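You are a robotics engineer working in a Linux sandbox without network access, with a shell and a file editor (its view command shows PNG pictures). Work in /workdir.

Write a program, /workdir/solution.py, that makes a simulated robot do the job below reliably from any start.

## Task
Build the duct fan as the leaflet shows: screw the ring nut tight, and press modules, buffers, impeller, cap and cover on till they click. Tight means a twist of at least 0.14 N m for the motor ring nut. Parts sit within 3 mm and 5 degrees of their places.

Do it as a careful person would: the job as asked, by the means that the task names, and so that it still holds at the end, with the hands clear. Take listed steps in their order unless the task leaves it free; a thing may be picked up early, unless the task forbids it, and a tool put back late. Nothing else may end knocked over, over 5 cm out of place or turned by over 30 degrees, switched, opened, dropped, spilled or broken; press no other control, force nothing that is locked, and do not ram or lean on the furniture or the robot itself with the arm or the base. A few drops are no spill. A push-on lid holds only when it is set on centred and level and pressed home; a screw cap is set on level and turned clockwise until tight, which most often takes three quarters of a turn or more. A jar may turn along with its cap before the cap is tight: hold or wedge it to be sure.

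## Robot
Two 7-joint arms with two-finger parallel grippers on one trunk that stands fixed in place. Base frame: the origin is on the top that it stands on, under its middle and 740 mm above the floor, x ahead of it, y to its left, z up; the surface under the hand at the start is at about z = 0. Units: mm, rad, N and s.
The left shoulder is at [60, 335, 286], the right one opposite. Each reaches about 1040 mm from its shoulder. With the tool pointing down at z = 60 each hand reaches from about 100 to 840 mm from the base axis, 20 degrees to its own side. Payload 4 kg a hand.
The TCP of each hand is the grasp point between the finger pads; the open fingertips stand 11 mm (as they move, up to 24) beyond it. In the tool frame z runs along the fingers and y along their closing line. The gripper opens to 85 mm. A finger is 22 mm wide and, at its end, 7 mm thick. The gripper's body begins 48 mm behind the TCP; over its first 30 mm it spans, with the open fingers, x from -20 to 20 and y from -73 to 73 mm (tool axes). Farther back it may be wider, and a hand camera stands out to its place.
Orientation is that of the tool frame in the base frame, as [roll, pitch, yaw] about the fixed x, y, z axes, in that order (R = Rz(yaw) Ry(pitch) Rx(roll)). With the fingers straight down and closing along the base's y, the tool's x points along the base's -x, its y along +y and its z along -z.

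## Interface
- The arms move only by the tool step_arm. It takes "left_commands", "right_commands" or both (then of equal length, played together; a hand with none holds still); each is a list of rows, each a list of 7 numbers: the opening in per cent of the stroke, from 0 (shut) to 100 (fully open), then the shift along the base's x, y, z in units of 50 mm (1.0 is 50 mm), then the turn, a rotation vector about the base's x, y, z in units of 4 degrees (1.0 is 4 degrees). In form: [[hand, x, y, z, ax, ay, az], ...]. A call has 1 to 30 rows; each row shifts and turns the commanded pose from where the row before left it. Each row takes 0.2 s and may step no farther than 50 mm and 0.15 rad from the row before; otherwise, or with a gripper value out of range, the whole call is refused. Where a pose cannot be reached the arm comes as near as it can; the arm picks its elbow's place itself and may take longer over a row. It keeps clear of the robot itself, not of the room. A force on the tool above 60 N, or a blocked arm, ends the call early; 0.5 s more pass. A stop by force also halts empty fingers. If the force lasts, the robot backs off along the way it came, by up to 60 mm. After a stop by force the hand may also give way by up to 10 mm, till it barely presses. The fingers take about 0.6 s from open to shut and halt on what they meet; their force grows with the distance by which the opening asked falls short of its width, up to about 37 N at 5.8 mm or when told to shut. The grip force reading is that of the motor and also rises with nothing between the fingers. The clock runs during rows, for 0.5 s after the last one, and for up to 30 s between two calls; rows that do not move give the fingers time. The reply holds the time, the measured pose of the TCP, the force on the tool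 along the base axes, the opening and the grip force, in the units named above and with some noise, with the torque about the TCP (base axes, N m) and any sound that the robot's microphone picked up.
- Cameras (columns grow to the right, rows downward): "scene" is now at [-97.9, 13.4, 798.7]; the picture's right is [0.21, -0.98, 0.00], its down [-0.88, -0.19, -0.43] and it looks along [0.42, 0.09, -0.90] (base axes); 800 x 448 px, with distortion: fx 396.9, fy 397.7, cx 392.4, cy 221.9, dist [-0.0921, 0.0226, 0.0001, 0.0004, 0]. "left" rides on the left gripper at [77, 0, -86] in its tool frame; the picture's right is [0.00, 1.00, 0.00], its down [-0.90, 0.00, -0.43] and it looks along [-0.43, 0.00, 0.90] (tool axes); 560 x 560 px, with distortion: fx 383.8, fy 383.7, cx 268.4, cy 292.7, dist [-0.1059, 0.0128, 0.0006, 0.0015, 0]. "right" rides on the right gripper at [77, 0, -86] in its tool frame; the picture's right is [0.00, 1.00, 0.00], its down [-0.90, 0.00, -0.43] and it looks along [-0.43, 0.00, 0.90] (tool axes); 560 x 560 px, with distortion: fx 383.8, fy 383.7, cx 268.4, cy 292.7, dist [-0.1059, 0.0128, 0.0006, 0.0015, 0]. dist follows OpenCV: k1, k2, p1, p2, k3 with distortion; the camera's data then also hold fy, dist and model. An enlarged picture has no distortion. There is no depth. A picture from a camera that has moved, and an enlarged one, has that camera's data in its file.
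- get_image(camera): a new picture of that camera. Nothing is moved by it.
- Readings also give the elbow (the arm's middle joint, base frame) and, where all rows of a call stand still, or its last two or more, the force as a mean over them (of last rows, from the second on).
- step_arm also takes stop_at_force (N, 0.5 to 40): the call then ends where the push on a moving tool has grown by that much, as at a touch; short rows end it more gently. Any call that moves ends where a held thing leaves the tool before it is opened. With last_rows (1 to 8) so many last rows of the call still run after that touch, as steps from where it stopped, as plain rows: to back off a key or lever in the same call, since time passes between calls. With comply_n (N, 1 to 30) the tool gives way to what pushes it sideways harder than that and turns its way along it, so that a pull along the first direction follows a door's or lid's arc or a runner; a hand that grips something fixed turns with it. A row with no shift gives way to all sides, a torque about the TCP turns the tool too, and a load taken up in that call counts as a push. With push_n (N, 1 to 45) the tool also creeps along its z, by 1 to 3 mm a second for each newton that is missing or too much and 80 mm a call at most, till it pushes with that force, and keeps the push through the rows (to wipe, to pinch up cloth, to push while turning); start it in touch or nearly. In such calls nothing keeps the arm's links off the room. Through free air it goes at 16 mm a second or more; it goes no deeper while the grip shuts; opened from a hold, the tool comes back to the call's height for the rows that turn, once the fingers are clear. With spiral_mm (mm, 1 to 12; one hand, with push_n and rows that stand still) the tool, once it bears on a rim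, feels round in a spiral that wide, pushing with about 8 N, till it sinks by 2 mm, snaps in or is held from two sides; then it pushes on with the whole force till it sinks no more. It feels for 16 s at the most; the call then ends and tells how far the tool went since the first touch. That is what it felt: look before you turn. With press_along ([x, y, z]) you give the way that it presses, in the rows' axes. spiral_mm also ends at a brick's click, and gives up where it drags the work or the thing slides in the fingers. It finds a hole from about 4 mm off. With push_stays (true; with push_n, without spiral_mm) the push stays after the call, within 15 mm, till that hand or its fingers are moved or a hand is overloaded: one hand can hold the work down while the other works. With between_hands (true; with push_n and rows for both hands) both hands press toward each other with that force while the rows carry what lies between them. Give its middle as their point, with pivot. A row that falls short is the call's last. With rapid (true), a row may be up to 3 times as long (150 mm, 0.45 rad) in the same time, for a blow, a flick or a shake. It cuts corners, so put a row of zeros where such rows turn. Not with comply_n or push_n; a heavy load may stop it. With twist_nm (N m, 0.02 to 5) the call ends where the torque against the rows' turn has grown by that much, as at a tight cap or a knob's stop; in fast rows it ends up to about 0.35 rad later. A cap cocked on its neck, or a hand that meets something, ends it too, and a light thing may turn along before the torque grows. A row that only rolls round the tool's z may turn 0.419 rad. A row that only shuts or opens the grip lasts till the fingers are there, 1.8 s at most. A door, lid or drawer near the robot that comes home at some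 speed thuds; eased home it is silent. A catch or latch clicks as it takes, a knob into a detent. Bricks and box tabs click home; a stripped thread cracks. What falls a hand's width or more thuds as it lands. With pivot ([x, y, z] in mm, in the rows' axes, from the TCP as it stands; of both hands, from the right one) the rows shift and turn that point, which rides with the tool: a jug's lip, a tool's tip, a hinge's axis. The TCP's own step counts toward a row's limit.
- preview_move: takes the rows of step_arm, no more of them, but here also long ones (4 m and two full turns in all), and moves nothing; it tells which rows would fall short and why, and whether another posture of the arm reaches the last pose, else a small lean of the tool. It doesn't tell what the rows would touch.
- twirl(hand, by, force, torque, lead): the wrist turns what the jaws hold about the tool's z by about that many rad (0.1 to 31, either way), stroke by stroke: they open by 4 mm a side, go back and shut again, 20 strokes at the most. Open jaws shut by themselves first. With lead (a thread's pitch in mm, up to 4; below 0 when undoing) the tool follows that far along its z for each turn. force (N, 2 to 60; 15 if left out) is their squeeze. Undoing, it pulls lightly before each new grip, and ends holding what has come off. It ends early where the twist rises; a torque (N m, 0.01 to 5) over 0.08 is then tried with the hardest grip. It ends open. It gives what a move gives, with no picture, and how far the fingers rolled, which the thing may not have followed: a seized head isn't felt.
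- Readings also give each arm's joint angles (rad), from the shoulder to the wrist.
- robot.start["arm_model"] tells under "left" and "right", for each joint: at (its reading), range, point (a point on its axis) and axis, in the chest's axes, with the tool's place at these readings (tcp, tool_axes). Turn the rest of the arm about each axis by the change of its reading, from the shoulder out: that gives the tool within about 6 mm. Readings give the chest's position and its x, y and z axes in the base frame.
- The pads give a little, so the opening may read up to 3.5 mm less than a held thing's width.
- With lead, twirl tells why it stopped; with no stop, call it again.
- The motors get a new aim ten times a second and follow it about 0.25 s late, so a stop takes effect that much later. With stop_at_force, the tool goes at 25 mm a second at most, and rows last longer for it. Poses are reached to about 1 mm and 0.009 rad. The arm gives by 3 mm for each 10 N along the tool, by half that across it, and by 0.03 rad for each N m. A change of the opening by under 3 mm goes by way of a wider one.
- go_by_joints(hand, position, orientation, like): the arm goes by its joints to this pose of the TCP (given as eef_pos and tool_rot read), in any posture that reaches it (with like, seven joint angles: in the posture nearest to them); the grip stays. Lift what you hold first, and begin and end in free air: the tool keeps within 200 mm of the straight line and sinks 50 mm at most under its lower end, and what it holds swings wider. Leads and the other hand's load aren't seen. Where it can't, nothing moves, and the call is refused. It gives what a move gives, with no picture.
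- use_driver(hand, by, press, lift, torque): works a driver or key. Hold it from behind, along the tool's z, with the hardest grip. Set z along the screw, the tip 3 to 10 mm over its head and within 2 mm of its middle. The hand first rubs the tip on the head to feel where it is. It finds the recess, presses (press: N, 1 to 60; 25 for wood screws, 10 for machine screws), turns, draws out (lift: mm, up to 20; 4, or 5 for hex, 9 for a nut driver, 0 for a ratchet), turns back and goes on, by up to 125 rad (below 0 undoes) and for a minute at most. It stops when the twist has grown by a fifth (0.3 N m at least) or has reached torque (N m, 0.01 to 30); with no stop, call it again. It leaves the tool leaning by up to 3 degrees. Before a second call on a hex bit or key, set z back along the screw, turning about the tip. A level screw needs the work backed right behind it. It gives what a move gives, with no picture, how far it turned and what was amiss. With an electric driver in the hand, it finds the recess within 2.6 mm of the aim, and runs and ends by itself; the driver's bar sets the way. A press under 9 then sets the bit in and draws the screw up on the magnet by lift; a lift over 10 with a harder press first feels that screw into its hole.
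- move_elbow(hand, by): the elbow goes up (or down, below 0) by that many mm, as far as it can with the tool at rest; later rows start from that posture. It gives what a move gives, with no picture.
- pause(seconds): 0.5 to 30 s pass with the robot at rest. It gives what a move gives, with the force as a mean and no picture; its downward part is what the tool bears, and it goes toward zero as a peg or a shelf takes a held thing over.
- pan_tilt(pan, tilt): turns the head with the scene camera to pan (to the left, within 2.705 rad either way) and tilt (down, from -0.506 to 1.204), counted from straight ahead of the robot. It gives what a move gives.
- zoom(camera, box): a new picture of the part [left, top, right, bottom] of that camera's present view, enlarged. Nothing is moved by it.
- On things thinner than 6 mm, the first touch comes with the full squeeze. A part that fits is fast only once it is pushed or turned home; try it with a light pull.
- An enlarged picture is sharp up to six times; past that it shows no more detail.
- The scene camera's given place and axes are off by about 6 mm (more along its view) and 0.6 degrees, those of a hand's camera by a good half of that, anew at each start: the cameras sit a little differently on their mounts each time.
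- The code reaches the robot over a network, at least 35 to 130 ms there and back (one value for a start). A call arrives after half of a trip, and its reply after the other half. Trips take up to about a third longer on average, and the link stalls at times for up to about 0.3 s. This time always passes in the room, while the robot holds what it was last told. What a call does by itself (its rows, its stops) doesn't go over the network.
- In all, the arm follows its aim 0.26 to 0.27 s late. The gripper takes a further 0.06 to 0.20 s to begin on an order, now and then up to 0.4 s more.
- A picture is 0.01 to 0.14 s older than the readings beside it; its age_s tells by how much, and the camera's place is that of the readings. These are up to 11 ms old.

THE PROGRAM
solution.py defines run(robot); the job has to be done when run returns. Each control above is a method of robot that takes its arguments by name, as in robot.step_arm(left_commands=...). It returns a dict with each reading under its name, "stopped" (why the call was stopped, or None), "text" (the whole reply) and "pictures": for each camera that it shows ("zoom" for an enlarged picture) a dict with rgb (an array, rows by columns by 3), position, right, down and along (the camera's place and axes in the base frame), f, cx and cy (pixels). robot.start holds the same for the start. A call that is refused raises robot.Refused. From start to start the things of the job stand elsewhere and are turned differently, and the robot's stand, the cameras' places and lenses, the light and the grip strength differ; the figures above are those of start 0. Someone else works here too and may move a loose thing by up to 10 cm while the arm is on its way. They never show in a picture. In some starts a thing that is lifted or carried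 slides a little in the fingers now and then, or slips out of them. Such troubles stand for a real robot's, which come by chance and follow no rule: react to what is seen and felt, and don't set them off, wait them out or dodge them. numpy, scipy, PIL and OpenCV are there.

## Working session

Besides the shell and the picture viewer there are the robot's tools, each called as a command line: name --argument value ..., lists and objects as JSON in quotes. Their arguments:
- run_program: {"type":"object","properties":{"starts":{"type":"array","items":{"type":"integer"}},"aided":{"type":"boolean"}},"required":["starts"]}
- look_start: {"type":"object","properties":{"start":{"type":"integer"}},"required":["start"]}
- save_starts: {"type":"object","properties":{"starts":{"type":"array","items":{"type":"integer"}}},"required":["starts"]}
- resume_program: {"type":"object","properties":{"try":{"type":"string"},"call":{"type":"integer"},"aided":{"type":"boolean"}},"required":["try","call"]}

Start 0 reads:
time_s: 0.0
left_eef_pos: [437.2, 142.5, 322.8]
left_tool_rot: [-3.141, 0.0, 3.141]
left_force: [0.7, -0.4, 0.3]
left_ft_torque: [0.03, 0.01, 0.04]
left_opening: 85.3
left_grip_force: 0.0
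left_joint angles: [0.086, 0.314, -0.517, 1.477, 0.155, 1.391, 2.532]
left_elbow: [183.4, 325.7, 684.4]
right_eef_pos: [490.0, -235.2, 323.4]
right_tool_rot: [3.141, 0.002, 3.141]
right_force: [-0.1, -0.4, -0.3]
right_ft_torque: [0.0, 0.0, -0.03]
right_opening: 85.2
right_grip_force: 0.0
right_joint angles: [-0.454, 0.529, -1.122, 1.401, 0.473, 1.499, 2.498]
right_elbow: [240.1, -429.1, 651.2]
chest position: [-0.1, -0.1, 285.9]
chest axes: [[1.0, 0.0, 0.0], [0.0, 1.0, 0.0], [0.0, 0.0, 1.0]]
head pan, tilt: [0.211, 1.129]
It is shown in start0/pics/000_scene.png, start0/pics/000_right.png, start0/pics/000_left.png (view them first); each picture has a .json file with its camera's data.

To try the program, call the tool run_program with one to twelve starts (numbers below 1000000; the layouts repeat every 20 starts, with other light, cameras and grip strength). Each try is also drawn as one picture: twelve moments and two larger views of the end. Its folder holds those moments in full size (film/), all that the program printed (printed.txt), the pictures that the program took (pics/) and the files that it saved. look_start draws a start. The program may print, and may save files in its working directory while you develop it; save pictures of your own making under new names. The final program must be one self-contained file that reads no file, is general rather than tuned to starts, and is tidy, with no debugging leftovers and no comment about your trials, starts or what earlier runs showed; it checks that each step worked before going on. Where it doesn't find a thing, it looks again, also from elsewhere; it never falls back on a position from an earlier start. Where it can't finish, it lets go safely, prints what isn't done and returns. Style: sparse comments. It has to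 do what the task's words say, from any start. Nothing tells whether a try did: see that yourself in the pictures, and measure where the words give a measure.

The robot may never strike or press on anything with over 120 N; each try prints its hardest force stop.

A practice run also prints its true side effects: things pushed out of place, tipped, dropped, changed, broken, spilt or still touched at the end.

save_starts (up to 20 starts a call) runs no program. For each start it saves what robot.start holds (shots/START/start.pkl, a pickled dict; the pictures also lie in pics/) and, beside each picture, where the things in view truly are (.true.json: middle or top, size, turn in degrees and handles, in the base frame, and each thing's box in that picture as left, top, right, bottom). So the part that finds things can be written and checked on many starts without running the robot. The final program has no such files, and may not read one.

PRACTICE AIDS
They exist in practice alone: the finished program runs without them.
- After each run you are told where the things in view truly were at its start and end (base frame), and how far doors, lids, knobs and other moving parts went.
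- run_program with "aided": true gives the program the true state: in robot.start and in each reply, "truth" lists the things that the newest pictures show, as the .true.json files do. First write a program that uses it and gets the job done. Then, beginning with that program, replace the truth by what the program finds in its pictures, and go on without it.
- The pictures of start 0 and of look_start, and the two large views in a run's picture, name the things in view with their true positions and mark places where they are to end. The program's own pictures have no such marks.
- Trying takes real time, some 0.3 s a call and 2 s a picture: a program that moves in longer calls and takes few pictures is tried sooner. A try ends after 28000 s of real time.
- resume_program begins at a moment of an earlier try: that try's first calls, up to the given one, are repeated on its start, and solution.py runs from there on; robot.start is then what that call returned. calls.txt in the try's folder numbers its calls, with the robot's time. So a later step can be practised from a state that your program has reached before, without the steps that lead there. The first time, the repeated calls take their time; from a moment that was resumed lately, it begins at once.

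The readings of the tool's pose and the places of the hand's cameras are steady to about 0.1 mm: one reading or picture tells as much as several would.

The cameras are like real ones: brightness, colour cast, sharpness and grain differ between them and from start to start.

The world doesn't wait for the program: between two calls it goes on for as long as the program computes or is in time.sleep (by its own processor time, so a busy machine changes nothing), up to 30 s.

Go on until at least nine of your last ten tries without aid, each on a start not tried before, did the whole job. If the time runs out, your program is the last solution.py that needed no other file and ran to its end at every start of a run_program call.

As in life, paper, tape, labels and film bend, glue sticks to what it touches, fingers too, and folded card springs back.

```bash
cd /workdir; ls -laR . | head -50; for f in start0/pics/*.json; do echo $f; cat $f; echo; done; nproc; free -g; python3 -V
```

```text
.:
total 16
drwxr-xr-x  4 agent agent 4096 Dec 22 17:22 .
drwxr-xr-x 22 root  root  4096 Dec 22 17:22 ..
drwxr-xr-x  2 agent agent 4096 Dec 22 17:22 pics
drwxr-xr-x  3 agent agent 4096 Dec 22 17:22 start0

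./pics:
total 8
drwxr-xr-x 2 agent agent 4096 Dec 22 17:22 .
drwxr-xr-x 4 agent agent 4096 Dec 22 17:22 ..

./start0:
total 12
drwxr-xr-x 3 agent agent 4096 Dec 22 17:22 .
drwxr-xr-x 4 agent agent 4096 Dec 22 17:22 ..
drwxr-xr-x 2 agent agent 4096 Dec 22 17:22 pics

./start0/pics:
total 1200
drwxr-xr-x 2 agent agent   4096 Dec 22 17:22 .
drwxr-xr-x 3 agent agent   4096 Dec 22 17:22 ..
-rw-r--r-- 1 agent agent    271 Jan  1  1970 000_left.json
-rw-r--r-- 1 agent agent 383452 Jan  1  1970 000_left.png
-rw-r--r-- 1 agent agent    270 Jan  1  1970 000_right.json
-rw-r--r-- 1 agent agent 360523 Jan  1  1970 000_right.png
-rw-r--r-- 1 agent agent    270 Jan  1  1970 000_scene.json
-rw-r--r-- 1 agent agent 454949 Jan  1  1970 000_scene.png
start0/pics/000_left.json
{"position": [360.8, 142.7, 408.3], "right": [0.001, 1.0, -0.0004], "down": [0.9019, -0.0007, 0.4318], "along": [0.4318, -0.0008, -0.9019], "f": 383.8, "cx": 268.4, "cy": 292.7, "fy": 383.7, "dist": [-0.1059, 0.0128, 0.0006, 0.0015, 0], "model": "radial", "age_s": 0.035}
start0/pics/000_right.json
{"position": [412.9, -235.3, 409.9], "right": [0.0018, 1.0, 0.0004], "down": [0.9019, -0.0017, 0.432], "along": [0.432, -0.0005, -0.9019], "f": 383.8, "cx": 268.4, "cy": 292.7, "fy": 383.7, "dist": [-0.1059, 0.0128, 0.0006, 0.0015, 0], "model": "radial", "age_s": 0.052}
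start0/pics/000_scene.json
{"position": [-97.9, 13.4, 798.7], "right": [0.2101, -0.9777, 0.0], "down": [-0.8841, -0.19, -0.4269], "along": [0.4174, 0.0897, -0.9043], "f": 396.9, "cx": 392.4, "cy": 221.9, "fy": 397.7, "dist": [-0.0921, 0.0226, 0.0001, 0.0004, 0], "model": "radial", "age_s": 0.033}
2
               total        used        free      shared  buff/cache   available
Mem:               3           0           3           0           0           3
Swap:              0           0           0
Python 3.13.15
```

View /workdir/start0/pics/000_scene.png

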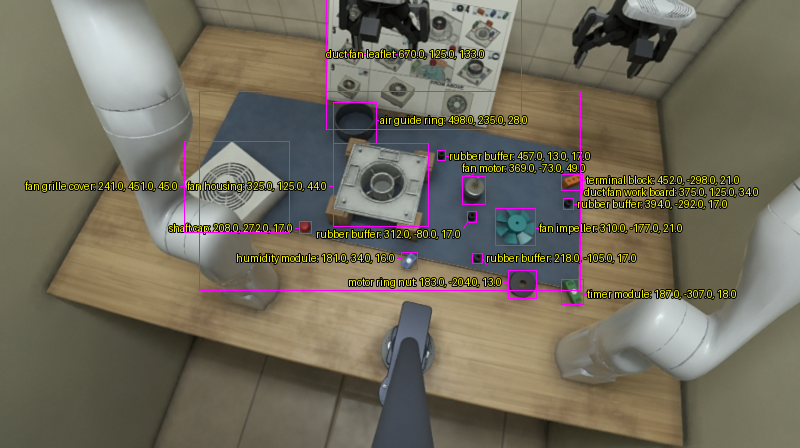

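View /workdir/start0/pics/000_right.png

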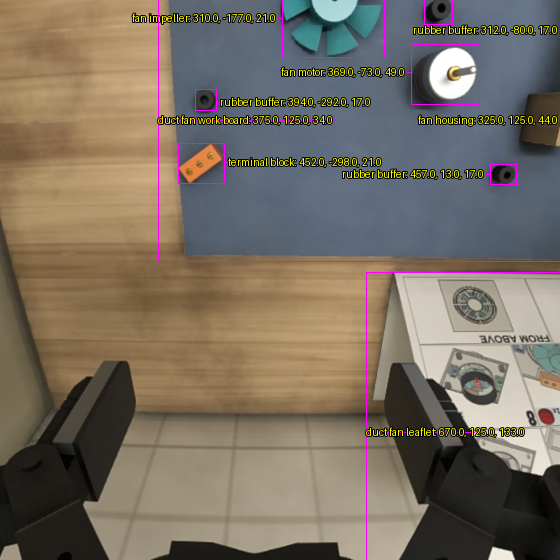

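View /workdir/start0/pics/000_left.png

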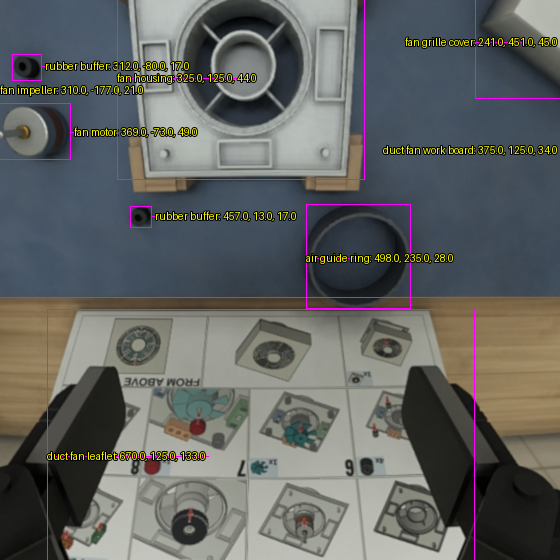

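save_starts --starts '[0,1,2,3,4,5,6,7,8,9,10,11,12,13,14,15,16,17,18,19]'

```text
shots/0: start.pkl, pics/000_scene.true.json, pics/000_right.true.json, pics/000_left.true.json
shots/1: start.pkl, pics/000_scene.true.json, pics/000_right.true.json, pics/000_left.true.json
shots/2: start.pkl, pics/000_scene.true.json, pics/000_right.true.json, pics/000_left.true.json
shots/3: start.pkl, pics/000_scene.true.json, pics/000_right.true.json, pics/000_left.true.json
shots/4: start.pkl, pics/000_scene.true.json, pics/000_right.true.json, pics/000_left.true.json
shots/5: start.pkl, pics/000_scene.true.json, pics/000_right.true.json, pics/000_left.true.json
shots/6: start.pkl, pics/000_scene.true.json, pics/000_right.true.json, pics/000_left.true.json
shots/7: start.pkl, pics/000_scene.true.json, pics/000_right.true.json, pics/000_left.true.json
shots/8: start.pkl, pics/000_scene.true.json, pics/000_right.true.json, pics/000_left.true.json
shots/9: start.pkl, pics/000_scene.true.json, pics/000_right.true.json, pics/000_left.true.json
shots/10: start.pkl, pics/000_scene.true.json, pics/000_right.true.json, pics/000_left.true.json
shots/11: start.pkl, pics/000_scene.true.json, pics/000_right.true.json, pics/000_left.true.json
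shots/12: start.pkl, pics/000_scene.true.json, pics/000_right.true.json, pics/000_left.true.json
shots/13: start.pkl, pics/000_scene.true.json, pics/000_right.true.json, pics/000_left.true.json
shots/14: start.pkl, pics/000_scene.true.json, pics/000_right.true.json, pics/000_left.true.json
shots/15: start.pkl, pics/000_scene.true.json, pics/000_right.true.json, pics/000_left.true.json
shots/16: start.pkl, pics/000_scene.true.json, pics/000_right.true.json, pics/000_left.true.json
shots/17: start.pkl, pics/000_scene.true.json, pics/000_right.true.json, pics/000_left.true.json
shots/18: start.pkl, pics/000_scene.true.json, pics/000_right.true.json, pics/000_left.true.json
shots/19: start.pkl, pics/000_scene.true.json, pics/000_right.true.json, pics/000_left.true.json
```

look_start --start 1

```text
time_s: 0.0
left_eef_pos: [443.2, 122.6, 316.3]
left_tool_rot: [-3.141, 0.0, -3.142]
left_force: [0.0, 0.3, 0.3]
left_ft_torque: [-0.01, 0.0, 0.03]
left_opening: 85.1
left_grip_force: 0.1
left_joint angles: [0.091, 0.365, -0.586, 1.443, 0.202, 1.393, 2.459]
left_elbow: [206.9, 323.1, 677.8]
right_eef_pos: [313.1, -208.9, 395.1]
right_tool_rot: [-3.142, 0.0, 3.141]
right_force: [-0.1, 0.3, 0.2]
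right_ft_torque: [-0.02, 0.0, -0.02]
right_opening: 85.1
right_grip_force: 0.0
right_joint angles: [1.347, -0.147, 0.77, 1.674, 0.101, 1.574, 2.559]
right_elbow: [52.3, -388.1, 701.8]
chest position: [-0.2, -0.1, 285.7]
chest axes: [[1.0, 0.0, 0.0], [0.0, 1.0, 0.0], [0.0, 0.0, 1.0]]
head pan, tilt: [0.017, 1.094]
pictures: runs/002_start1/pics/000_scene.png, runs/002_start1/pics/000_right.png, runs/002_start1/pics/000_left.png
```

```bash
cd /workdir; ls shots/0 shots/0/pics; cat shots/0/pics/000_scene.true.json; echo; python3 -c "
import pickle
d=pickle.load(open('shots/0/start.pkl','rb'))
for k,v in d.items():
    if k=='pictures':
        for c,p in v.items(): print(c,{a:(b.shape if hasattr(b,'shape') and b.ndim>1 else b) for a,b in p.items()})
    else: print(k,repr(v))
"; pip list 2>/dev/null
```

```text
shots/0:
pics
start.pkl

shots/0/pics:
000_left.json
000_left.png
000_left.true.json
000_right.json
000_right.png
000_right.true.json
000_scene.json
000_scene.png
000_scene.true.json
{"time_s": 0.0, "things": [{"name": "fan motor", "centre": [369.0, -73.0, 49.0], "size": [44.0, 44.0, 79.0], "yaw": -131.0, "tilt": 0, "foot_top_z": [9.0, 88.0], "box": [462, 176, 485, 204]}, {"name": "air guide ring", "centre": [498.0, 235.0, 28.0], "size": [101.0, 101.0, 38.0], "yaw": -80.0, "tilt": 0, "foot_top_z": [9.0, 47.0], "box": [333, 102, 376, 143]}, {"name": "motor ring nut", "centre": [183.0, -204.0, 13.0], "size": [55.0, 55.0, 13.0], "yaw": 102.0, "tilt": 14, "foot_top_z": [-1.0, 27.0], "box": [508, 270, 536, 298]}, {"name": "timer module", "centre": [187.0, -307.0, 18.0], "size": [18.0, 48.0, 23.0], "yaw": 124.0, "tilt": 19, "foot_top_z": [0.0, 37.0], "box": [561, 279, 583, 304]}, {"name": "humidity module", "centre": [181.0, 34.0, 16.0], "size": [18.0, 32.0, 23.0], "yaw":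 62.0, "tilt": 19, "foot_top_z": [0.0, 33.0], "box": [401, 252, 417, 269]}, {"name": "terminal block", "centre": [452.0, -298.0, 21.0], "size": [40.0, 18.0, 23.0], "yaw": -56.0, "tilt": 0, "foot_top_z": [9.0, 32.0], "box": [561, 174, 582, 190]}, {"name": "rubber buffer", "centre": [218.0, -105.0, 17.0], "size": [18.0, 18.0, 16.0], "yaw": -13.0, "tilt": 0, "foot_top_z": [9.0, 25.0], "box": [472, 253, 482, 263]}, {"name": "rubber buffer", "centre": [457.0, 13.0, 17.0], "size": [18.0, 18.0, 16.0], "yaw": -8.0, "tilt": 0, "foot_top_z": [9.0, 25.0], "box": [437, 150, 445, 160]}, {"name": "rubber buffer", "centre": [312.0, -80.0, 17.0], "size": [18.0, 18.0, 16.0], "yaw": 173.0, "tilt": 0, "foot_top_z": [9.0, 25.0], "box": [467, 211, 476, 222]}, {"name": "rubber buffer", "centre": [394.0, -292.0, 17.0], "size": [18.0, 18.0, 16.0], "yaw": 81.0, "tilt": 0, "foot_top_z": [9.0, 25.0], "box": [563, 198, 573, 209]}, {"name": "fan impeller", "centre": [310.0, -177.0, 21.0], "size": [88.0, 88.0, 24.0], "yaw": 61.0, "tilt": 0, "foot_top_z": [9.0, 33.0], "box": [495, 208, 535, 245]}, {"name": "shaft cap", "centre": [208.0, 272.0, 17.0], "size": [24.0, 24.0, 16.0], "yaw": 57.0, "tilt": 0, "foot_top_z": [9.0, 25.0], "box": [299, 221, 311, 233]}, {"name": "fan grille cover", "centre": [241.0, 451.0, 45.0], "size": [172.0, 172.0, 72.0], "yaw": -117.0, "tilt": 0, "foot_top_z": [9.0, 81.0], "box": [184, 141, 289, 232]}, {"name": "fan housing", "centre": [325.0, 125.0, 44.0], "size": [172.0, 172.0, 70.0], "yaw": -90.0, "tilt": 0, "foot_top_z": [9.0, 79.0], "box": [333, 143, 428, 226]}, {"name": "duct fan work board", "centre": [375.0, 125.0, 34.0], "size": [900.0, 360.0, 68.0], "yaw": -90.0, "tilt": 0, "foot_top_z": [0.0, 68.0], "box": [199, 91, 580, 290]}, {"name": "duct fan leaflet", "centre":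 [670.0, 125.0, 133.0], "size": [420.0, 193.0, 265.0], "yaw": -90.0, "tilt": 0, "foot_top_z": [0.0, 265.0], "box": [326, -22, 521, 129]}]}
stopped None
text 'time_s: 0.0\nleft_eef_pos: [437.2, 142.5, 322.8]\nleft_tool_rot: [-3.141, 0.0, 3.141]\nleft_force: [0.7, -0.4, 0.3]\nleft_ft_torque: [0.03, 0.01, 0.04]\nleft_opening: 85.3\nleft_grip_force: 0.0\nleft_joint angles: [0.086, 0.314, -0.517, 1.477, 0.155, 1.391, 2.532]\nleft_elbow: [183.4, 325.7, 684.4]\nright_eef_pos: [490.0, -235.2, 323.4]\nright_tool_rot: [3.141, 0.002, 3.141]\nright_force: [-0.1, -0.4, -0.3]\nright_ft_torque: [0.0, 0.0, -0.03]\nright_opening: 85.2\nright_grip_force: 0.0\nright_joint angles: [-0.454, 0.529, -1.122, 1.401, 0.473, 1.499, 2.498]\nright_elbow: [240.1, -429.1, 651.2]\nchest position: [-0.1, -0.1, 285.9]\nchest axes: [[1.0, 0.0, 0.0], [0.0, 1.0, 0.0], [0.0, 0.0, 1.0]]\nhead pan, tilt: [0.211, 1.129]'
time_s 0.0
left_eef_pos [437.2, 142.5, 322.8]
left_tool_rot [-3.141, 0.0, 3.141]
left_force [0.7, -0.4, 0.3]
left_ft_torque [0.03, 0.01, 0.04]
left_opening 85.3
left_grip_force 0.0
left_joint angles [0.086, 0.314, -0.517, 1.477, 0.155, 1.391, 2.532]
left_elbow [183.4, 325.7, 684.4]
right_eef_pos [490.0, -235.2, 323.4]
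right_tool_rot [3.141, 0.002, 3.141]
right_force [-0.1, -0.4, -0.3]
right_ft_torque [0.0, 0.0, -0.03]
right_opening 85.2
right_grip_force 0.0
right_joint angles [-0.454, 0.529, -1.122, 1.401, 0.473, 1.499, 2.498]
right_elbow [240.1, -429.1, 651.2]
chest position [-0.1, -0.1, 285.9]
chest axes [[1.0, 0.0, 0.0], [0.0, 1.0, 0.0], [0.0, 0.0, 1.0]]
head pan, tilt [0.211, 1.129]
scene {'position': array([-97.9,  13.4, 798.7]), 'right': array([ 0.2101, -0.9777,  0.    ]), 'down': array([-0.8841, -0.19  , -0.4269]), 'along': array([ 0.4174,  0.0897, -0.9043]), 'f': 396.9, 'cx': 392.4, 'cy': 221.9, 'fy': 397.7, 'dist': array([-0.0921,  0.0226,  0.0001,  0.0004,  0.    ]), 'model': 'radial', 'age_s': 0.033, 'rgb': (448, 800, 3)}
right {'position': array([ 412.9, -235.3,  409.9]), 'right': array([1.8e-03, 1.0e+00, 4.0e-04]), 'down': array([ 0.9019, -0.0017,  0.432 ]), 'along': array([ 4.320e-01, -5.000e-04, -9.019e-01]), 'f': 383.8, 'cx': 268.4, 'cy': 292.7, 'fy': 383.7, 'dist': array([-0.1059,  0.0128,  0.0006,  0.0015,  0.    ]), 'model': 'radial', 'age_s': 0.052, 'rgb': (560, 560, 3)}
left {'position': array([360.8, 142.7, 408.3]), 'right': array([ 1.e-03,  1.e+00, -4.e-04]), 'down': array([ 9.019e-01, -7.000e-04,  4.318e-01]), 'along': array([ 4.318e-01, -8.000e-04, -9.019e-01]), 'f': 383.8, 'cx': 268.4, 'cy': 292.7, 'fy': 383.7, 'dist': array([-0.1059,  0.0128,  0.0006,  0.0015,  0.    ]), 'model': 'radial', 'age_s': 0.035, 'rgb': (560, 560, 3)}
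arm_model {'left': {'at': [0.08552, 0.31398, -0.51714, 1.4762, 0.15586, 1.39173, 2.53212], 'range': [[-3.05433, 3.05433], [-2.19911, 2.19911], [-3.05433, 3.05433], [0.03491, 2.53073], [-3.05433, 3.05433], [-2.04204, 2.04204], [-3.05433, 3.05433]], 'point': [[60.0, 330.0, -128.3], [60.5, 335.4, 0.0], [125.7, 336.2, 200.1], [187.0, 325.3, 401.2], [351.7, 202.7, 365.2], [437.1, 142.9, 346.4], [437.1, 142.7, 178.9]], 'axis': [[0.0, 0.0, -1.0], [0.0855, 0.9963, 0.0], [0.3077, -0.0264, 0.9511], [0.5428, 0.8259, -0.1527], [0.807, -0.5632, -0.1774], [0.5723, 0.82, 0.0001], [0.0006, -0.0003, -1.0]], 'slides': [False, False, False, False, False, False, False], 'tcp': [437.2, 142.6, 36.9], 'tool_axes': [[-1.0, -0.0002, -0.0006], [-0.0002, 1.0, -0.0003], [0.0006, -0.0003, -1.0]]}, 'right': {'at': [-0.45344, 0.52866, -1.1219, 1.40098, 0.47298, 1.49976, 2.49687], 'range': [[-3.05433, 3.05433], [-2.19911, 2.19911], [-3.05433, 3.05433], [0.03491, 2.53073], [-3.05433, 3.05433], [-2.04204, 2.04204], [-3.05433, 3.05433]], 'point': [[60.0, -330.0, -128.3], [57.6, -334.8, 0.0], [150.2, -387.0, 181.7], [242.4, -428.9, 366.2], [405.4, -299.3, 354.6], [489.8, -235.7, 347.2], [489.8, -235.5, 179.7]], 'axis': [[0.0, 0.0, 1.0], [0.4381, 0.8989, 0.0], [-0.4534, 0.221, -0.8635], [-0.5092, 0.7309, 0.4544], [-0.7976, -0.5991, 0.0699], [-0.6006, 0.7996, 0.0001], [-0.0009, -0.0008, 1.0]], 'slides': [False, False, False, False, False, False, False], 'tcp': [489.9, -235.4, 37.7], 'tool_axes': [[-1.0, 0.0006, -0.0009], [0.0006, 1.0, 0.0008], [0.0009, 0.0008, -1.0]]}}
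```

View /workdir/runs/002_start1/pics/000_scene.png

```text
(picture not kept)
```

```bash
cd /workdir; python3 -c "
import json,pickle
for s in range(20):
    t={}
    print('---',s)
    d=pickle.load(open(f'shots/{s}/start.pkl','rb'))
    print(d['left_eef_pos'],d['right_eef_pos'],d['head pan, tilt'],d['chest position'])
    for th in json.load(open(f'shots/{s}/pics/000_scene.true.json'))['things']:
        print('  ',th['name'][:18].ljust(18),[int(x) for x in th['centre']],int(th['yaw']),th['tilt'],[int(x) for x in th['size']] if th['name'] in ('fan housing','duct fan work board','fan motor','fan grille cover') and s<4 else '', {k:v for k,v in th.items() if k not in ('name','centre','size','yaw','tilt','foot_top_z','box')} or '')
"
```

```text
--- 0
[437.2, 142.5, 322.8] [490.0, -235.2, 323.4] [0.211, 1.129] [-0.1, -0.1, 285.9]
   fan motor          [369, -73, 49] -131 0 [44, 44, 79] 
   air guide ring     [498, 235, 28] -80 0  
   motor ring nut     [183, -204, 13] 102 14  
   timer module       [187, -307, 18] 124 19  
   humidity module    [181, 34, 16] 62 19  
   terminal block     [452, -298, 21] -56 0  
   rubber buffer      [218, -105, 17] -13 0  
   rubber buffer      [457, 13, 17] -8 0  
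   rubber buffer      [312, -80, 17] 173 0  
   rubber buffer      [394, -292, 17] 81 0  
   fan impeller       [310, -177, 21] 61 0  
   shaft cap          [208, 272, 17] 57 0  
   fan grille cover   [241, 451, 45] -117 0 [172, 172, 72] 
   fan housing        [325, 125, 44] -90 0 [172, 172, 70] 
   duct fan work boar [375, 125, 34] -90 0 [900, 360, 68] 
   duct fan leaflet   [670, 125, 133] -90 0  
--- 1
[443.2, 122.6, 316.3] [313.1, -208.9, 395.1] [0.017, 1.094] [-0.2, -0.1, 285.7]
   fan motor          [521, 110, 49] -58 0 [44, 44, 79] 
   air guide ring     [491, -9, 28] -91 0  
   motor ring nut     [260, -140, 16] -90 0  
   timer module       [174, -234, 9] -3 90  
   humidity module    [427, -303, 21] 135 0  
   terminal block     [388, -396, 21] -179 0  
   rubber buffer      [267, -200, 17] -168 0  
   rubber buffer      [98, 11, 8] 47 0  
   rubber buffer      [177, -300, 8] 68 90  
   rubber buffer      [566, -375, 8] 66 0  
   fan impeller       [483, -209, 21] -63 0  
   shaft cap          [412, -124, 17] 174 0  
   fan grille cover   [412, 367, 45] 170 0 [172, 172, 72] 
   fan housing        [325, 25, 44] -90 0 [172, 172, 70] 
   duct fan work boar [375, 25, 34] -90 0 [900, 360, 68] 
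   duct fan leaflet   [680, 52, 133] -91 0  
--- 2
[456.4, 56.9, 373.1] [438.0, -321.8, 313.0] [-0.077, 1.075] [-0.0, 0.0, 285.8]
   fan motor          [171, -111, 44] -107 15 [44, 44, 79] 
   air guide ring     [475, 195, 28] -90 0  
   motor ring nut     [274, -179, 16] -77 0  
   timer module       [381, -432, 19] -166 19  
   humidity module    [213, -193, 21] -90 0  
   terminal block     [443, -363, 21] 1 0  
   rubber buffer      [244, -286, 17] -17 0  
   rubber buffer      [525, -292, 17] -106 0  
   rubber buffer      [183, -266, 8] -23 0  
   rubber buffer      [320, -92, 17] 67 0  
   fan impeller       [397, -197, 21] 95 0  
   shaft cap          [443, 93, 17] -98 0  
   fan grille cover   [413, 373, 45] -84 0 [172, 172, 72] 
   fan housing        [325, 25, 44] -90 0 [172, 172, 70] 
   duct fan leaflet   [670, 25, 133] -90 0  
   duct fan work boar [375, 25, 34] -90 0 [900, 360, 68] 
--- 3
[400.9, 367.7, 325.8] [375.3, -27.6, 331.7] [0.307, 1.075] [-0.1, 0.0, 285.8]
   fan motor          [518, -161, 49] -93 0 [44, 44, 79] 
   air guide ring     [428, 383, 28] 88 0  
   motor ring nut     [98, 205, 7] 59 0  
   timer module       [117, -4, 12] -29 0  
   humidity module    [180, 233, 16] -92 20  
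   terminal block     [348, -236, 17] -141 20  
   rubber buffer      [91, -62, 8] -156 0  
   rubber buffer      [362, -161, 17] 78 0  
   rubber buffer      [255, -173, 17] 152 0  
   rubber buffer      [292, -2, 17] 170 0  
   fan impeller       [445, 65, 21] -4 0  
   shaft cap          [500, 223, 17] -149 0  
   fan grille cover   [219, 502, 45] -121 0 [172, 172, 72] 
   fan housing        [325, 225, 44] -90 0 [172, 172, 70] 
   duct fan work boar [375, 225, 34] -90 0 [900, 360, 68] 
   duct fan leaflet   [678, 239, 133] -91 0  
--- 4
[363.9, 95.5, 357.6] [376.0, -264.9, 353.6] [0.197, 1.121] [0.0, -0.1, 285.6]
   fan motor          [244, -267, 49] -28 0  
   air guide ring     [374, 260, 28] 1 0  
   motor ring nut     [395, -275, 16] -106 0  
   timer module       [118, -5, 12] 69 0  
   humidity module    [123, -120, 12] -121 0  
   terminal block     [452, 105, 21] -67 0  
   rubber buffer      [495, -260, 17] -94 0  
   rubber buffer      [340, -198, 17] 62 0  
   rubber buffer      [527, -316, 17] -23 0  
   rubber buffer      [491, -370, 17] 130 0  
   fan impeller       [406, -92, 21] 55 0  
   shaft cap          [521, -30, 17] 130 0  
   fan grille cover   [308, 473, 45] -134 0  
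   fan housing        [325, 75, 44] -90 0  
   duct fan work boar [375, 75, 34] -90 0  
   duct fan leaflet   [674, 68, 133] -91 0  
--- 5
[454.5, 69.2, 401.2] [462.2, -285.9, 293.7] [0.223, 1.065] [0.1, 0.1, 285.8]
   fan motor          [468, -354, 49] 123 0  
   air guide ring     [300, 132, 28] -171 0  
   motor ring nut     [46, -124, 7] 75 0  
   timer module       [419, -74, 21] 30 0  
   humidity module    [350, -485, 17] 10 25  
   terminal block     [412, -229, 21] -116 0  
   rubber buffer      [399, -175, 17] 140 0  
   rubber buffer      [469, -420, 17] -165 0  
   rubber buffer      [132, -283, 8] -29 0  
   rubber buffer      [232, -140, 17] -60 0  
   fan impeller       [236, -293, 21] -15 0  
   shaft cap          [429, 260, 17] 168 0  
   fan grille cover   [254, 349, 45] 87 0  
   duct fan leaflet   [620, -25, 133] -90 0  
   fan housing        [275, -25, 44] -90 0  
   duct fan work boar [325, -25, 34] -90 0  
--- 6
[540.9, -51.1, 294.2] [471.4, -516.5, 330.7] [0.19, 0.942] [0.0, -0.1, 285.8]
   fan motor          [363, -413, 49] -29 0  
   air guide ring     [475, 195, 28] -90 0  
   motor ring nut     [167, -111, 7] 2 0  
   timer module       [451, -421, 21] 69 0  
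   humidity module    [325, -183, 21] 83 0  
   terminal block     [490, -7, 21] 0 0  
   rubber buffer      [237, -437, 8] 180 90  
   rubber buffer      [181, -321, 8] 157 0  
   rubber buffer      [300, -254, 17] 63 0  
   rubber buffer      [445, -233, 17] 156 0  
   fan impeller       [514, -319, 21] 117 0  
   shaft cap          [503, 281, 17] 48 0  
   fan grille cover   [248, 355, 45] -168 0  
   duct fan leaflet   [682, 42, 133] -90 0  
   fan housing        [325, 25, 44] -90 0  
   duct fan work boar [375, 25, 34] -90 0  
--- 7
[420.7, 185.6, 360.9] [355.3, -123.6, 373.0] [0.271, 1.201] [0.1, 0.0, 285.8]
   fan motor          [575, -241, 44] -155 18  
   air guide ring     [477, 344, 28] 18 0  
   motor ring nut     [181, 231, 12] 117 13  
   timer module       [394, -238, 21] 156 0  
   humidity module    [527, 68, 21] -140 0  
   terminal block     [198, -360, 9] 16 90  
   rubber buffer      [262, -105, 17] 126 0  
   rubber buffer      [344, -313, 17] 167 0  
   rubber buffer      [255, -335, 8] 13 0  
   rubber buffer      [463, -44, 17] 45 0  
   fan impeller       [178, -144, 18] 85 10  
   shaft cap          [475, 182, 17] 82 0  
   fan grille cover   [255, 440, 45] -80 0  
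   fan housing        [325, 125, 44] -90 0  
   duct fan work boar [375, 125, 34] -90 0  
   duct fan leaflet   [675, 110, 133] -91 0  
--- 8
[401.4, 366.8, 380.1] [450.1, -93.3, 311.4] [0.084, 1.201] [0.2, -0.1, 285.8]
   fan motor          [473, 219, 49] -64 0  
   air guide ring     [490, 315, 28] -179 0  
   motor ring nut     [284, 261, 16] 107 0  
   timer module       [173, 157, 16] 99 12  
   humidity module    [276, -255, 21] -52 0  
   terminal block     [226, -285, 21] -112 0  
   rubber buffer      [208, -139, 17] -88 0  
   rubber buffer      [80, -97, 8] -179 0  
   rubber buffer      [184, -158, 8] -90 90  
   rubber buffer      [494, -296, 17] -105 0  
   fan impeller       [489, -183, 21] -92 0  
   shaft cap          [141, 86, 8] 41 0  
   fan grille cover   [236, 443, 45] 30 0  
   fan housing        [325, 125, 44] -90 0  
   duct fan work boar [375, 125, 34] -90 0  
   duct fan leaflet   [676, 123, 133] -91 0  
--- 9
[368.5, 76.3, 356.4] [459.7, -290.2, 366.9] [-0.07, 1.054] [-0.2, -0.0, 285.9]
   fan motor          [277, -421, 49] -71 0  
   air guide ring     [490, 268, 28] 127 0  
   motor ring nut     [460, -421, 16] -169 0  
   timer module       [388, -98, 21] 54 0  
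   humidity module    [450, -275, 21] -143 0  
   terminal block     [205, -173, 21] -9 0  
   rubber buffer      [325, -233, 17] -44 0  
   rubber buffer      [570, -271, 8] 134 0  
   rubber buffer      [450, -35, 17] 165 0  
   rubber buffer      [454, -77, 17] -74 0  
   fan impeller       [251, -301, 21] 179 0  
   shaft cap          [517, -28, 17] -109 0  
   fan grille cover   [278, 316, 45] 76 0  
   fan housing        [325, 25, 44] -90 0  
   duct fan work boar [375, 25, 34] -90 0  
   duct fan leaflet   [679, 23, 133] -90 0  
--- 10
[454.2, 73.2, 355.9] [330.5, -319.4, 395.3] [0.255, 1.075] [-0.0, -0.0, 285.9]
   fan motor          [173, -126, 44] -165 16  
   air guide ring     [427, 198, 28] 98 0  
   motor ring nut     [208, -411, 15] 1 18  
   timer module       [312, -273, 21] 17 0  
   humidity module    [467, 11, 21] 12 0  
   terminal block     [509, -372, 21] 107 0  
   rubber buffer      [323, -203, 17] 105 0  
   rubber buffer      [291, -350, 17] 165 0  
   rubber buffer      [405, -402, 17] -70 0  
   rubber buffer      [202, -357, 17] 179 0  
   fan impeller       [569, -271, 19] -142 10  
   shaft cap          [523, 64, 17] 156 0  
   fan grille cover   [285, 412, 45] 145 0  
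   fan housing        [325, 25, 44] -90 0  
   duct fan leaflet   [681, 53, 133] -90 0  
   duct fan work boar [375, 25, 34] -90 0  
--- 11
[354.2, 126.8, 399.7] [465.7, -280.1, 293.7] [0.045, 1.079] [-0.1, -0.1, 285.8]
   fan motor          [501, 65, 49] -46 0  
   air guide ring     [472, 206, 28] 29 0  
   motor ring nut     [147, 90, 7] -165 0  
   timer module       [125, -203, 12] 147 0  
   humidity module    [539, -142, 21] 38 0  
   terminal block     [347, -411, 21] -3 0  
   rubber buffer      [364, -132, 17] -142 0  
   rubber buffer      [253, -422, 17] 103 0  
   rubber buffer      [481, -78, 17] -79 0  
   rubber buffer      [183, -360, 8] 41 0  
   fan impeller       [222, -139, 21] -63 0  
   shaft cap          [433, 308, 17] -54 0  
   fan grille cover   [261, 399, 45] -118 0  
   fan housing        [325, 25, 44] -90 0  
   duct fan work boar [375, 25, 34] -90 0  
   duct fan leaflet   [677, 35, 133] -91 0  
--- 12
[367.2, 82.8, 345.8] [490.4, -361.6, 310.2] [0.096, 1.066] [0.1, -0.2, 285.9]
   fan motor          [429, -393, 49] -148 0  
   air guide ring     [485, 88, 28] 11 0  
   motor ring nut     [350, -358, 16] 84 0  
   timer module       [365, -275, 21] -116 0  
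   humidity module    [239, -411, 21] 120 0  
   terminal block     [442, -329, 21] 78 0  
   rubber buffer      [374, -92, 17] -109 0  
   rubber buffer      [252, -342, 17] 96 0  
   rubber buffer      [452, -47, 17] -93 0  
   rubber buffer      [296, -258, 17] -115 0  
   fan impeller       [204, -184, 21] 162 0  
   shaft cap          [493, 214, 17] -5 0  
   fan grille cover   [315, 442, 45] -123 0  
   fan housing        [325, 25, 44] -90 0  
   duct fan work boar [375, 25, 34] -90 0  
   duct fan leaflet   [671, 37, 133] -91 0  
--- 13
[543.2, -9.3, 317.2] [465.3, -441.9, 292.1] [0.091, 1.08] [0.1, -0.1, 285.8]
   fan motor          [172, -255, 44] 77 16  
   air guide ring     [475, 195, 28] -90 0  
   motor ring nut     [452, 103, 16] -177 0  
   timer module       [262, -342, 21] 143 0  
   humidity module    [204, -8, 21] 23 0  
   terminal block     [547, -306, 21] 144 0  
   rubber buffer      [476, -132, 17] -145 0  
   rubber buffer      [424, -95, 17] 74 0  
   rubber buffer      [199, -336, 17] -45 0  
   rubber buffer      [353, -361, 17] 162 0  
   fan impeller       [443, -404, 21] 88 0  
   shaft cap          [239, 148, 17] -63 0  
   fan grille cover   [324, 409, 45] 69 0  
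   duct fan leaflet   [673, 4, 133] -91 0  
   fan housing        [325, 25, 44] -90 0  
   duct fan work boar [375, 25, 34] -90 0  
--- 14
[459.2, 24.0, 362.6] [411.7, -355.4, 299.9] [-0.077, 1.094] [-0.1, -0.0, 285.9]
   fan motor          [416, -433, 49] 168 0  
   air guide ring     [454, 147, 28] -72 0  
   motor ring nut     [335, 111, 16] -94 0  
   timer module       [500, -103, 21] 80 0  
   humidity module    [399, -245, 21] 10 0  
   terminal block     [329, -272, 21] 37 0  
   rubber buffer      [73, -238, 8] -160 0  
   rubber buffer      [205, -258, 17] 143 0  
   rubber buffer      [407, -185, 17] -14 0  
   rubber buffer      [261, -325, 17] -9 0  
   fan impeller       [475, -205, 21] -90 0  
   shaft cap          [234, 204, 17] 12 0  
   fan grille cover   [337, 325, 45] 89 0  
   fan housing        [325, -25, 44] -90 0  
   duct fan leaflet   [675, -34, 133] -88 0  
   duct fan work boar [375, -25, 34] -90 0  
--- 15
[538.4, -73.8, 324.0] [435.3, -536.0, 319.4] [-0.244, 1.129] [0.0, -0.3, 285.7]
   fan motor          [68, -79, 40] 172 0  
   air guide ring     [440, 145, 28] -174 0  
   motor ring nut     [249, -255, 16] 10 0  
   timer module       [266, -378, 21] 167 0  
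   humidity module    [322, -512, 21] -21 0  
   terminal block     [539, -493, 12] -24 0  
   rubber buffer      [404, -532, 17] 36 0  
   rubber buffer      [212, -361, 17] -21 0  
   rubber buffer      [312, -350, 17] 129 0  
   fan impeller       [424, -340, 21] -131 0  
   shaft cap          [488, -121, 17] 124 0  
   fan grille cover   [157, 154, 45] 67 0  
   duct fan leaflet   [627, -161, 133] -91 0  
   fan housing        [275, -125, 44] -90 0  
   duct fan work boar [325, -125, 34] -90 0  
--- 16
[368.8, 74.7, 327.6] [319.7, -198.4, 390.4] [0.028, 1.108] [0.0, 0.2, 285.8]
   fan motor          [506, -47, 49] -134 0  
   air guide ring     [505, 278, 28] -87 0  
   motor ring nut     [490, -340, 16] 49 0  
   timer module       [328, -169, 21] 125 0  
   humidity module    [566, -360, 17] -124 22  
   terminal block     [482, -421, 21] 84 0  
   rubber buffer      [241, -249, 17] 136 0  
   rubber buffer      [250, -411, 17] 17 0  
   rubber buffer      [374, -365, 17] 6 0  
   rubber buffer      [427, -405, 17] 35 0  
   fan impeller       [465, -198, 21] -115 0  
   shaft cap          [303, 186, 17] 19 0  
   fan grille cover   [326, 434, 45] 165 0  
   fan housing        [325, 25, 44] -90 0  
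   duct fan work boar [375, 25, 34] -90 0  
   duct fan leaflet   [670, 25, 133] -90 0  
--- 17
[442.5, 124.6, 326.1] [394.7, -236.3, 380.4] [0.192, 1.075] [0.1, -0.0, 285.9]
   fan motor          [518, 139, 49] -7 0  
   air guide ring     [461, 341, 28] 158 0  
   motor ring nut     [223, -219, 16] -32 0  
   timer module       [475, -217, 21] 126 0  
   humidity module    [473, -393, 21] 97 0  
   terminal block     [144, -43, 12] 26 0  
   rubber buffer      [311, -347, 17] 82 0  
   rubber buffer      [375, -367, 17] 94 0  
   rubber buffer      [383, -206, 17] -95 0  
   rubber buffer      [501, -72, 17] 138 0  
   fan impeller       [485, 41, 21] 97 0  
   shaft cap          [384, 156, 17] -153 0  
   fan grille cover   [263, 348, 45] 165 0  
   fan housing        [325, 25, 44] -90 0  
   duct fan work boar [375, 25, 34] -90 0  
   duct fan leaflet   [670, 25, 133] -90 0  
--- 18
[459.3, 11.0, 390.1] [359.1, -286.9, 379.0] [0.199, 1.068] [-0.2, -0.0, 285.8]
   fan motor          [479, -14, 49] -34 0  
   air guide ring     [293, 130, 28] 173 0  
   motor ring nut     [451, -100, 16] -106 0  
   timer module       [295, -154, 21] -10 0  
   humidity module    [328, -230, 21] -55 0  
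   terminal block     [338, -423, 21] -155 0  
   rubber buffer      [227, -450, 17] -37 0  
   rubber buffer      [502, -440, 17] -90 0  
   rubber buffer      [131, -333, 8] 87 90  
   rubber buffer      [256, -221, 17] -15 0  
   fan impeller       [403, -318, 21] -166 0  
   shaft cap          [194, 167, 17] -103 0  
   fan grille cover   [316, 313, 45] -74 0  
   duct fan leaflet   [620, -25, 133] -90 0  
   fan housing        [275, -25, 44] -90 0  
   duct fan work boar [325, -25, 34] -90 0  
--- 19
[359.2, 111.3, 363.1] [377.0, -263.6, 352.2] [0.031, 1.04] [0.0, -0.0, 285.9]
   fan motor          [486, 109, 49] -119 0  
   air guide ring     [267, 196, 28] -3 0  
   motor ring nut     [512, 6, 16] 119 0  
   timer module       [294, -290, 21] -108 0  
   humidity module    [410, -448, 9] 14 90  
   terminal block     [535, -242, 21] -122 0  
   rubber buffer      [242, -289, 17] 28 0  
   rubber buffer      [463, -149, 17] -168 0  
   rubber buffer      [427, -149, 17] -3 0  
   rubber buffer      [155, -263, 8] -180 0  
   fan impeller       [580, -333, 17] 159 8  
   shaft cap          [162, 47, 8] 64 0  
   fan grille cover   [274, 416, 45] -82 0  
   fan housing        [325, 25, 44] -90 0  
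   duct fan work boar [375, 25, 34] -90 0  
   duct fan leaflet   [675, 34, 133] -91 0  
```

```bash
cd /workdir; cat > solution.py <<'EOF'
import numpy as np
from PIL import Image
def run(robot):
    s=robot.start
    print(s.keys())
    print(s.get('truth'))
    r=robot.step_arm(left_commands=[[100,-0.3,0.8,0.2,0,0,0]]*6)
    print(r['text'])
    r=robot.pan_tilt(pan=0.03,tilt=0.75)
    print(r['text'])
    r=robot.get_image(camera='scene')
    p=r['pictures']['scene']
    def proj(X):
        d=np.array(X)-p['position']; z=d@p['along']
        return p['cx']+p['f']*(d@p['right'])/z, p['cy']+p['f']*(d@p['down'])/z
    c=proj([680,52,133]); print(c)
    r=robot.zoom(camera='scene',box=[int(c[0]-100),int(c[1]-70),int(c[0]+100),int(c[1]+70)])
    print(r['text'], r['pictures']['zoom']['rgb'].shape)
    for dx in (-90,-5):
        for dy in (-62,-5):
            r=robot.zoom(camera='scene',box=[int(c[0]+dx),int(c[1]+dy),int(c[0]+dx+100),int(c[1]+dy+68)])
EOF
```

```text
(no output)
```

run_program --starts '[1]' --aided true

```text
start 1: the program ran to its end; ended at 5 s after 8 calls; force stops 0; side effects: none; picture: runs/003_start1/film.png
truly, at the start (base frame, mm): fan motor middle [521.0, 110.0, 49.0], turned -58.0 degrees; air guide ring middle [491.0, -9.0, 28.0], turned -91.0 degrees; motor ring nut middle [260.0, -140.0, 16.0], turned -90.0 degrees; timer module middle [174.0, -234.0, 9.0], turned -3.0 degrees; humidity module middle [427.0, -303.0, 21.0], turned 135.0 degrees; terminal block middle [388.0, -396.0, 21.0], turned -179.0 degrees; rubber buffer middle [267.0, -200.0, 17.0], turned -168.0 degrees; rubber buffer middle [98.0, 11.0, 8.0], turned 47.0 degrees; rubber buffer middle [177.0, -300.0, 8.0], turned 68.0 degrees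; rubber buffer middle [566.0, -375.0, 8.0], turned 66.0 degrees; fan impeller middle [483.0, -209.0, 21.0], turned -63.0 degrees; shaft cap middle [412.0, -124.0, 17.0], turned 174.0 degrees; fan grille cover middle [412.0, 367.0, 45.0], turned 170.0 degrees; fan housing middle [325.0, 25.0, 44.0], turned -90.0 degrees; duct fan work board middle [375.0, 25.0, 34.0], turned -90.0 degrees; duct fan leaflet middle [680.0, 52.0, 133.0], turned -91.0 degrees
truly, at the end (base frame, mm): fan motor middle [521.0, 110.0, 49.0], turned -58.0 degrees; air guide ring middle [491.0, -9.0, 28.0], turned -91.0 degrees; motor ring nut middle [260.0, -140.0, 16.0], turned -90.0 degrees; timer module middle [174.0, -234.0, 9.0], turned -3.0 degrees; humidity module middle [427.0, -303.0, 21.0], turned 135.0 degrees; terminal block middle [388.0, -396.0, 21.0], turned -179.0 degrees; rubber buffer middle [267.0, -200.0, 17.0], turned -168.0 degrees; rubber buffer middle [98.0, 11.0, 8.0], turned 47.0 degrees; rubber buffer middle [177.0, -300.0, 8.0], turned 68.0 degrees; rubber buffer middle [566.0, -375.0, 8.0], turned 66.0 degrees; fan impeller middle [483.0, -209.0, 21.0], turned -63.0 degrees; shaft cap middle [412.0, -124.0, 17.0], turned 174.0 degrees; fan grille cover middle [412.0, 367.0, 45.0], turned 170.0 degrees; fan housing middle [325.0, 25.0, 44.0], turned -90.0 degrees
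t_top_z': [0.0, 16.0]}, {'name': 'fan impeller', 'centre': [483.0, -209.0, 21.0], 'size': [88.0, 88.0, 24.0], 'yaw': -63.0, 'tilt': 0, 'foot_top_z': [9.0, 33.0]}, {'name': 'shaft cap', 'centre': [412.0, -124.0, 17.0], 'size': [24.0, 24.0, 16.0], 'yaw': 174.0, 'tilt': 0, 'foot_top_z': [9.0, 25.0]}, {'name': 'fan grille cover', 'centre': [412.0, 367.0, 45.0], 'size': [172.0, 172.0, 72.0], 'yaw': 170.0, 'tilt': 0, 'foot_top_z': [9.0, 81.0]}, {'name': 'fan housing', 'centre': [325.0, 25.0, 44.0], 'size': [172.0, 172.0, 70.0], 'yaw': -90.0, 'tilt': 0, 'foot_top_z': [9.0, 79.0]}, {'name': 'duct fan work board', 'centre': [375.0, 25.0, 34.0], 'size': [900.0, 360.0, 68.0], 'yaw': -90.0, 'tilt': 0, 'foot_top_z': [0.0, 68.0]}, {'name': 'duct fan leaflet', 'centre': [680.0, 52.0, 133.0], 'size': [420.0, 193.0, 265.0], 'yaw': -91.0, 'tilt': 0, 'foot_top_z': [0.0, 265.0]}]
time_s: 3.5
left_eef_pos: [351.5, 364.1, 376.1]
left_tool_rot: [-3.136, 0.004, 3.141]
left_force: [-0.8, 1.7, -0.3]
left_ft_torque: [-0.03, -0.02, -0.05]
left_opening: 85.1
left_grip_force: 0.0
left_joint angles: [-1.325, 0.579, -1.96, 1.662, 0.534, 1.696, 2.519]
left_elbow: [99.3, 551.0, 640.4]
right_eef_pos: [313.0, -208.9, 395.1]
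right_tool_rot: [-3.142, -0.002, 3.141]
right_force: [0.4, 0.3, 0.1]
right_ft_torque: [-0.02, 0.01, 0.05]
right_opening: 85.1
right_grip_force: 0.0
right_joint angles: [1.346, -0.147, 0.77, 1.674, 0.101, 1.574, 2.56]
right_elbow: [53.9, -386.6, 703.3]
left joints allow a turn about the tool's z of: [1.047, -6.283]
chest position: [-0.2, -0.1, 285.7]
chest axes: [[1.0, 0.0001, 0.0], [-0.0001, 1.0, 0.0], [0.0, 0.0, 1.0]]
head pan, tilt: [0.017, 1.094]
time_s: 4.8
left_eef_pos: [351.9, 363.6, 376.1]
left_tool_rot: [-3.141, 0.0, 3.141]
left_force: [0.2, -0.3, 0.1]
left_ft_torque: [-0.01, -0.01, 0.01]
left_opening: 85.1
left_grip_force: 0.1
left_joint angles: [-1.316, 0.576, -1.951, 1.658, 0.534, 1.7, 2.517]
left_elbow: [105.6, 548.1, 643.0]
right_eef_pos: [313.1, -208.9, 395.1]
right_tool_rot: [-3.142, 0.0, 3.141]
right_force: [0.1, -0.2, -0.5]
right_ft_torque: [0.01, 0.03, -0.01]
right_opening: 85.1
right_grip_force: 0.1
right_joint angles: [1.347, -0.147, 0.768, 1.674, 0.101, 1.574, 2.559]
right_elbow: [54.7, -388.9, 702.1]
chest position: [-0.2, -0.1, 285.7]
chest axes: [[1.0, 0.0, 0.0], [0.0, 1.0, 0.0], [0.0, 0.0, 1.0]]
head pan, tilt: [0.03, 0.749]
(np.float64(383.0913896403184), np.float64(220.33884542097184))
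3.17 times; it has an f, cx and cy of its own (448, 800, 3)
```

```bash
cd /workdir; ls -R runs/003_start1; cat runs/003_start1/calls.txt; cat runs/003_start1/pics/*zoom*.json
```

```text
runs/003_start1:
calls.txt
film
film.png
pics
printed.txt
solution.py

runs/003_start1/film:
00_0s.png
01_0s.png
02_0s.png
03_5s.png
04_5s.png
05_5s.png
06_5s.png
07_5s.png
08_5s.png
09_5s.png
10_5s.png
11_5s.png

runs/003_start1/pics:
000_left.json
000_left.png
000_right.json
000_right.png
000_scene.json
000_scene.png
003_scene.json
003_scene.png
004_zoom.json
004_zoom.png
005_zoom.json
005_zoom.png
006_zoom.json
006_zoom.png
007_zoom.json
007_zoom.png
008_zoom.json
008_zoom.png
1 3.5 s step_arm
2 4.8 s pan_tilt
3 4.8 s get_image
4 4.9 s zoom
5 5.0 s zoom
6 5.1 s zoom
7 5.2 s zoom
8 5.3 s zoom
{"position": [-72.8, 2.7, 827.8], "right": [0.0299, -0.9996, 0.0], "down": [-0.6805, -0.0204, -0.7324], "along": [0.7321, 0.0219, -0.6809], "f": 1128.9, "cx": 430.6, "cy": 230.1, "age_s": 0.028}{"position": [-72.8, 2.7, 827.8], "right": [0.0299, -0.9996, 0.0], "down": [-0.6805, -0.0204, -0.7324], "along": [0.7321, 0.0219, -0.6808], "f": 2327.5, "cx": 725.9, "cy": 420.8, "age_s": 0.042}{"position": [-72.8, 2.7, 827.8], "right": [0.0299, -0.9996, 0.0], "down": [-0.6805, -0.0204, -0.7324], "along": [0.7321, 0.0219, -0.6808], "f": 2330.6, "cx": 726.0, "cy": 45.3, "age_s": 0.042}{"position": [-72.8, 2.7, 827.8], "right": [0.0299, -0.9996, 0.0], "down": [-0.6805, -0.0204, -0.7324], "along": [0.7321, 0.0219, -0.6808], "f": 2333.7, "cx": 164.7, "cy": 420.7, "age_s": 0.022}{"position": [-72.8, 2.7, 827.8], "right": [0.0299, -0.9996, 0.0], "down": [-0.6805, -0.0204, -0.7324], "along": [0.7321, 0.0219, -0.6808], "f": 2333.7, "cx": 164.9, "cy": 45.4, "age_s": 0.045}
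```

View /workdir/runs/003_start1/film.png

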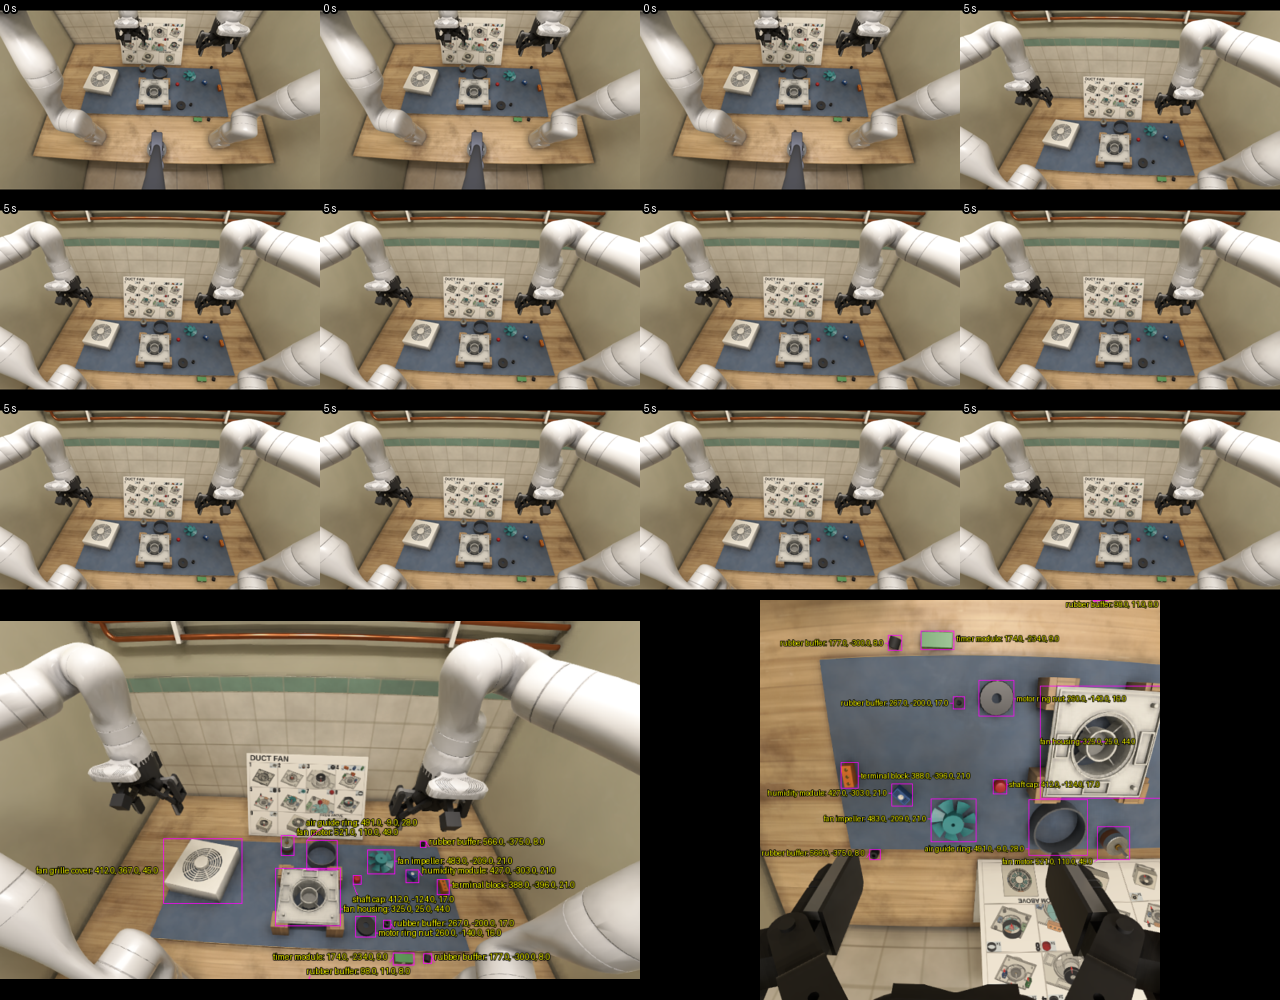

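View /workdir/runs/003_start1/pics/004_zoom.png

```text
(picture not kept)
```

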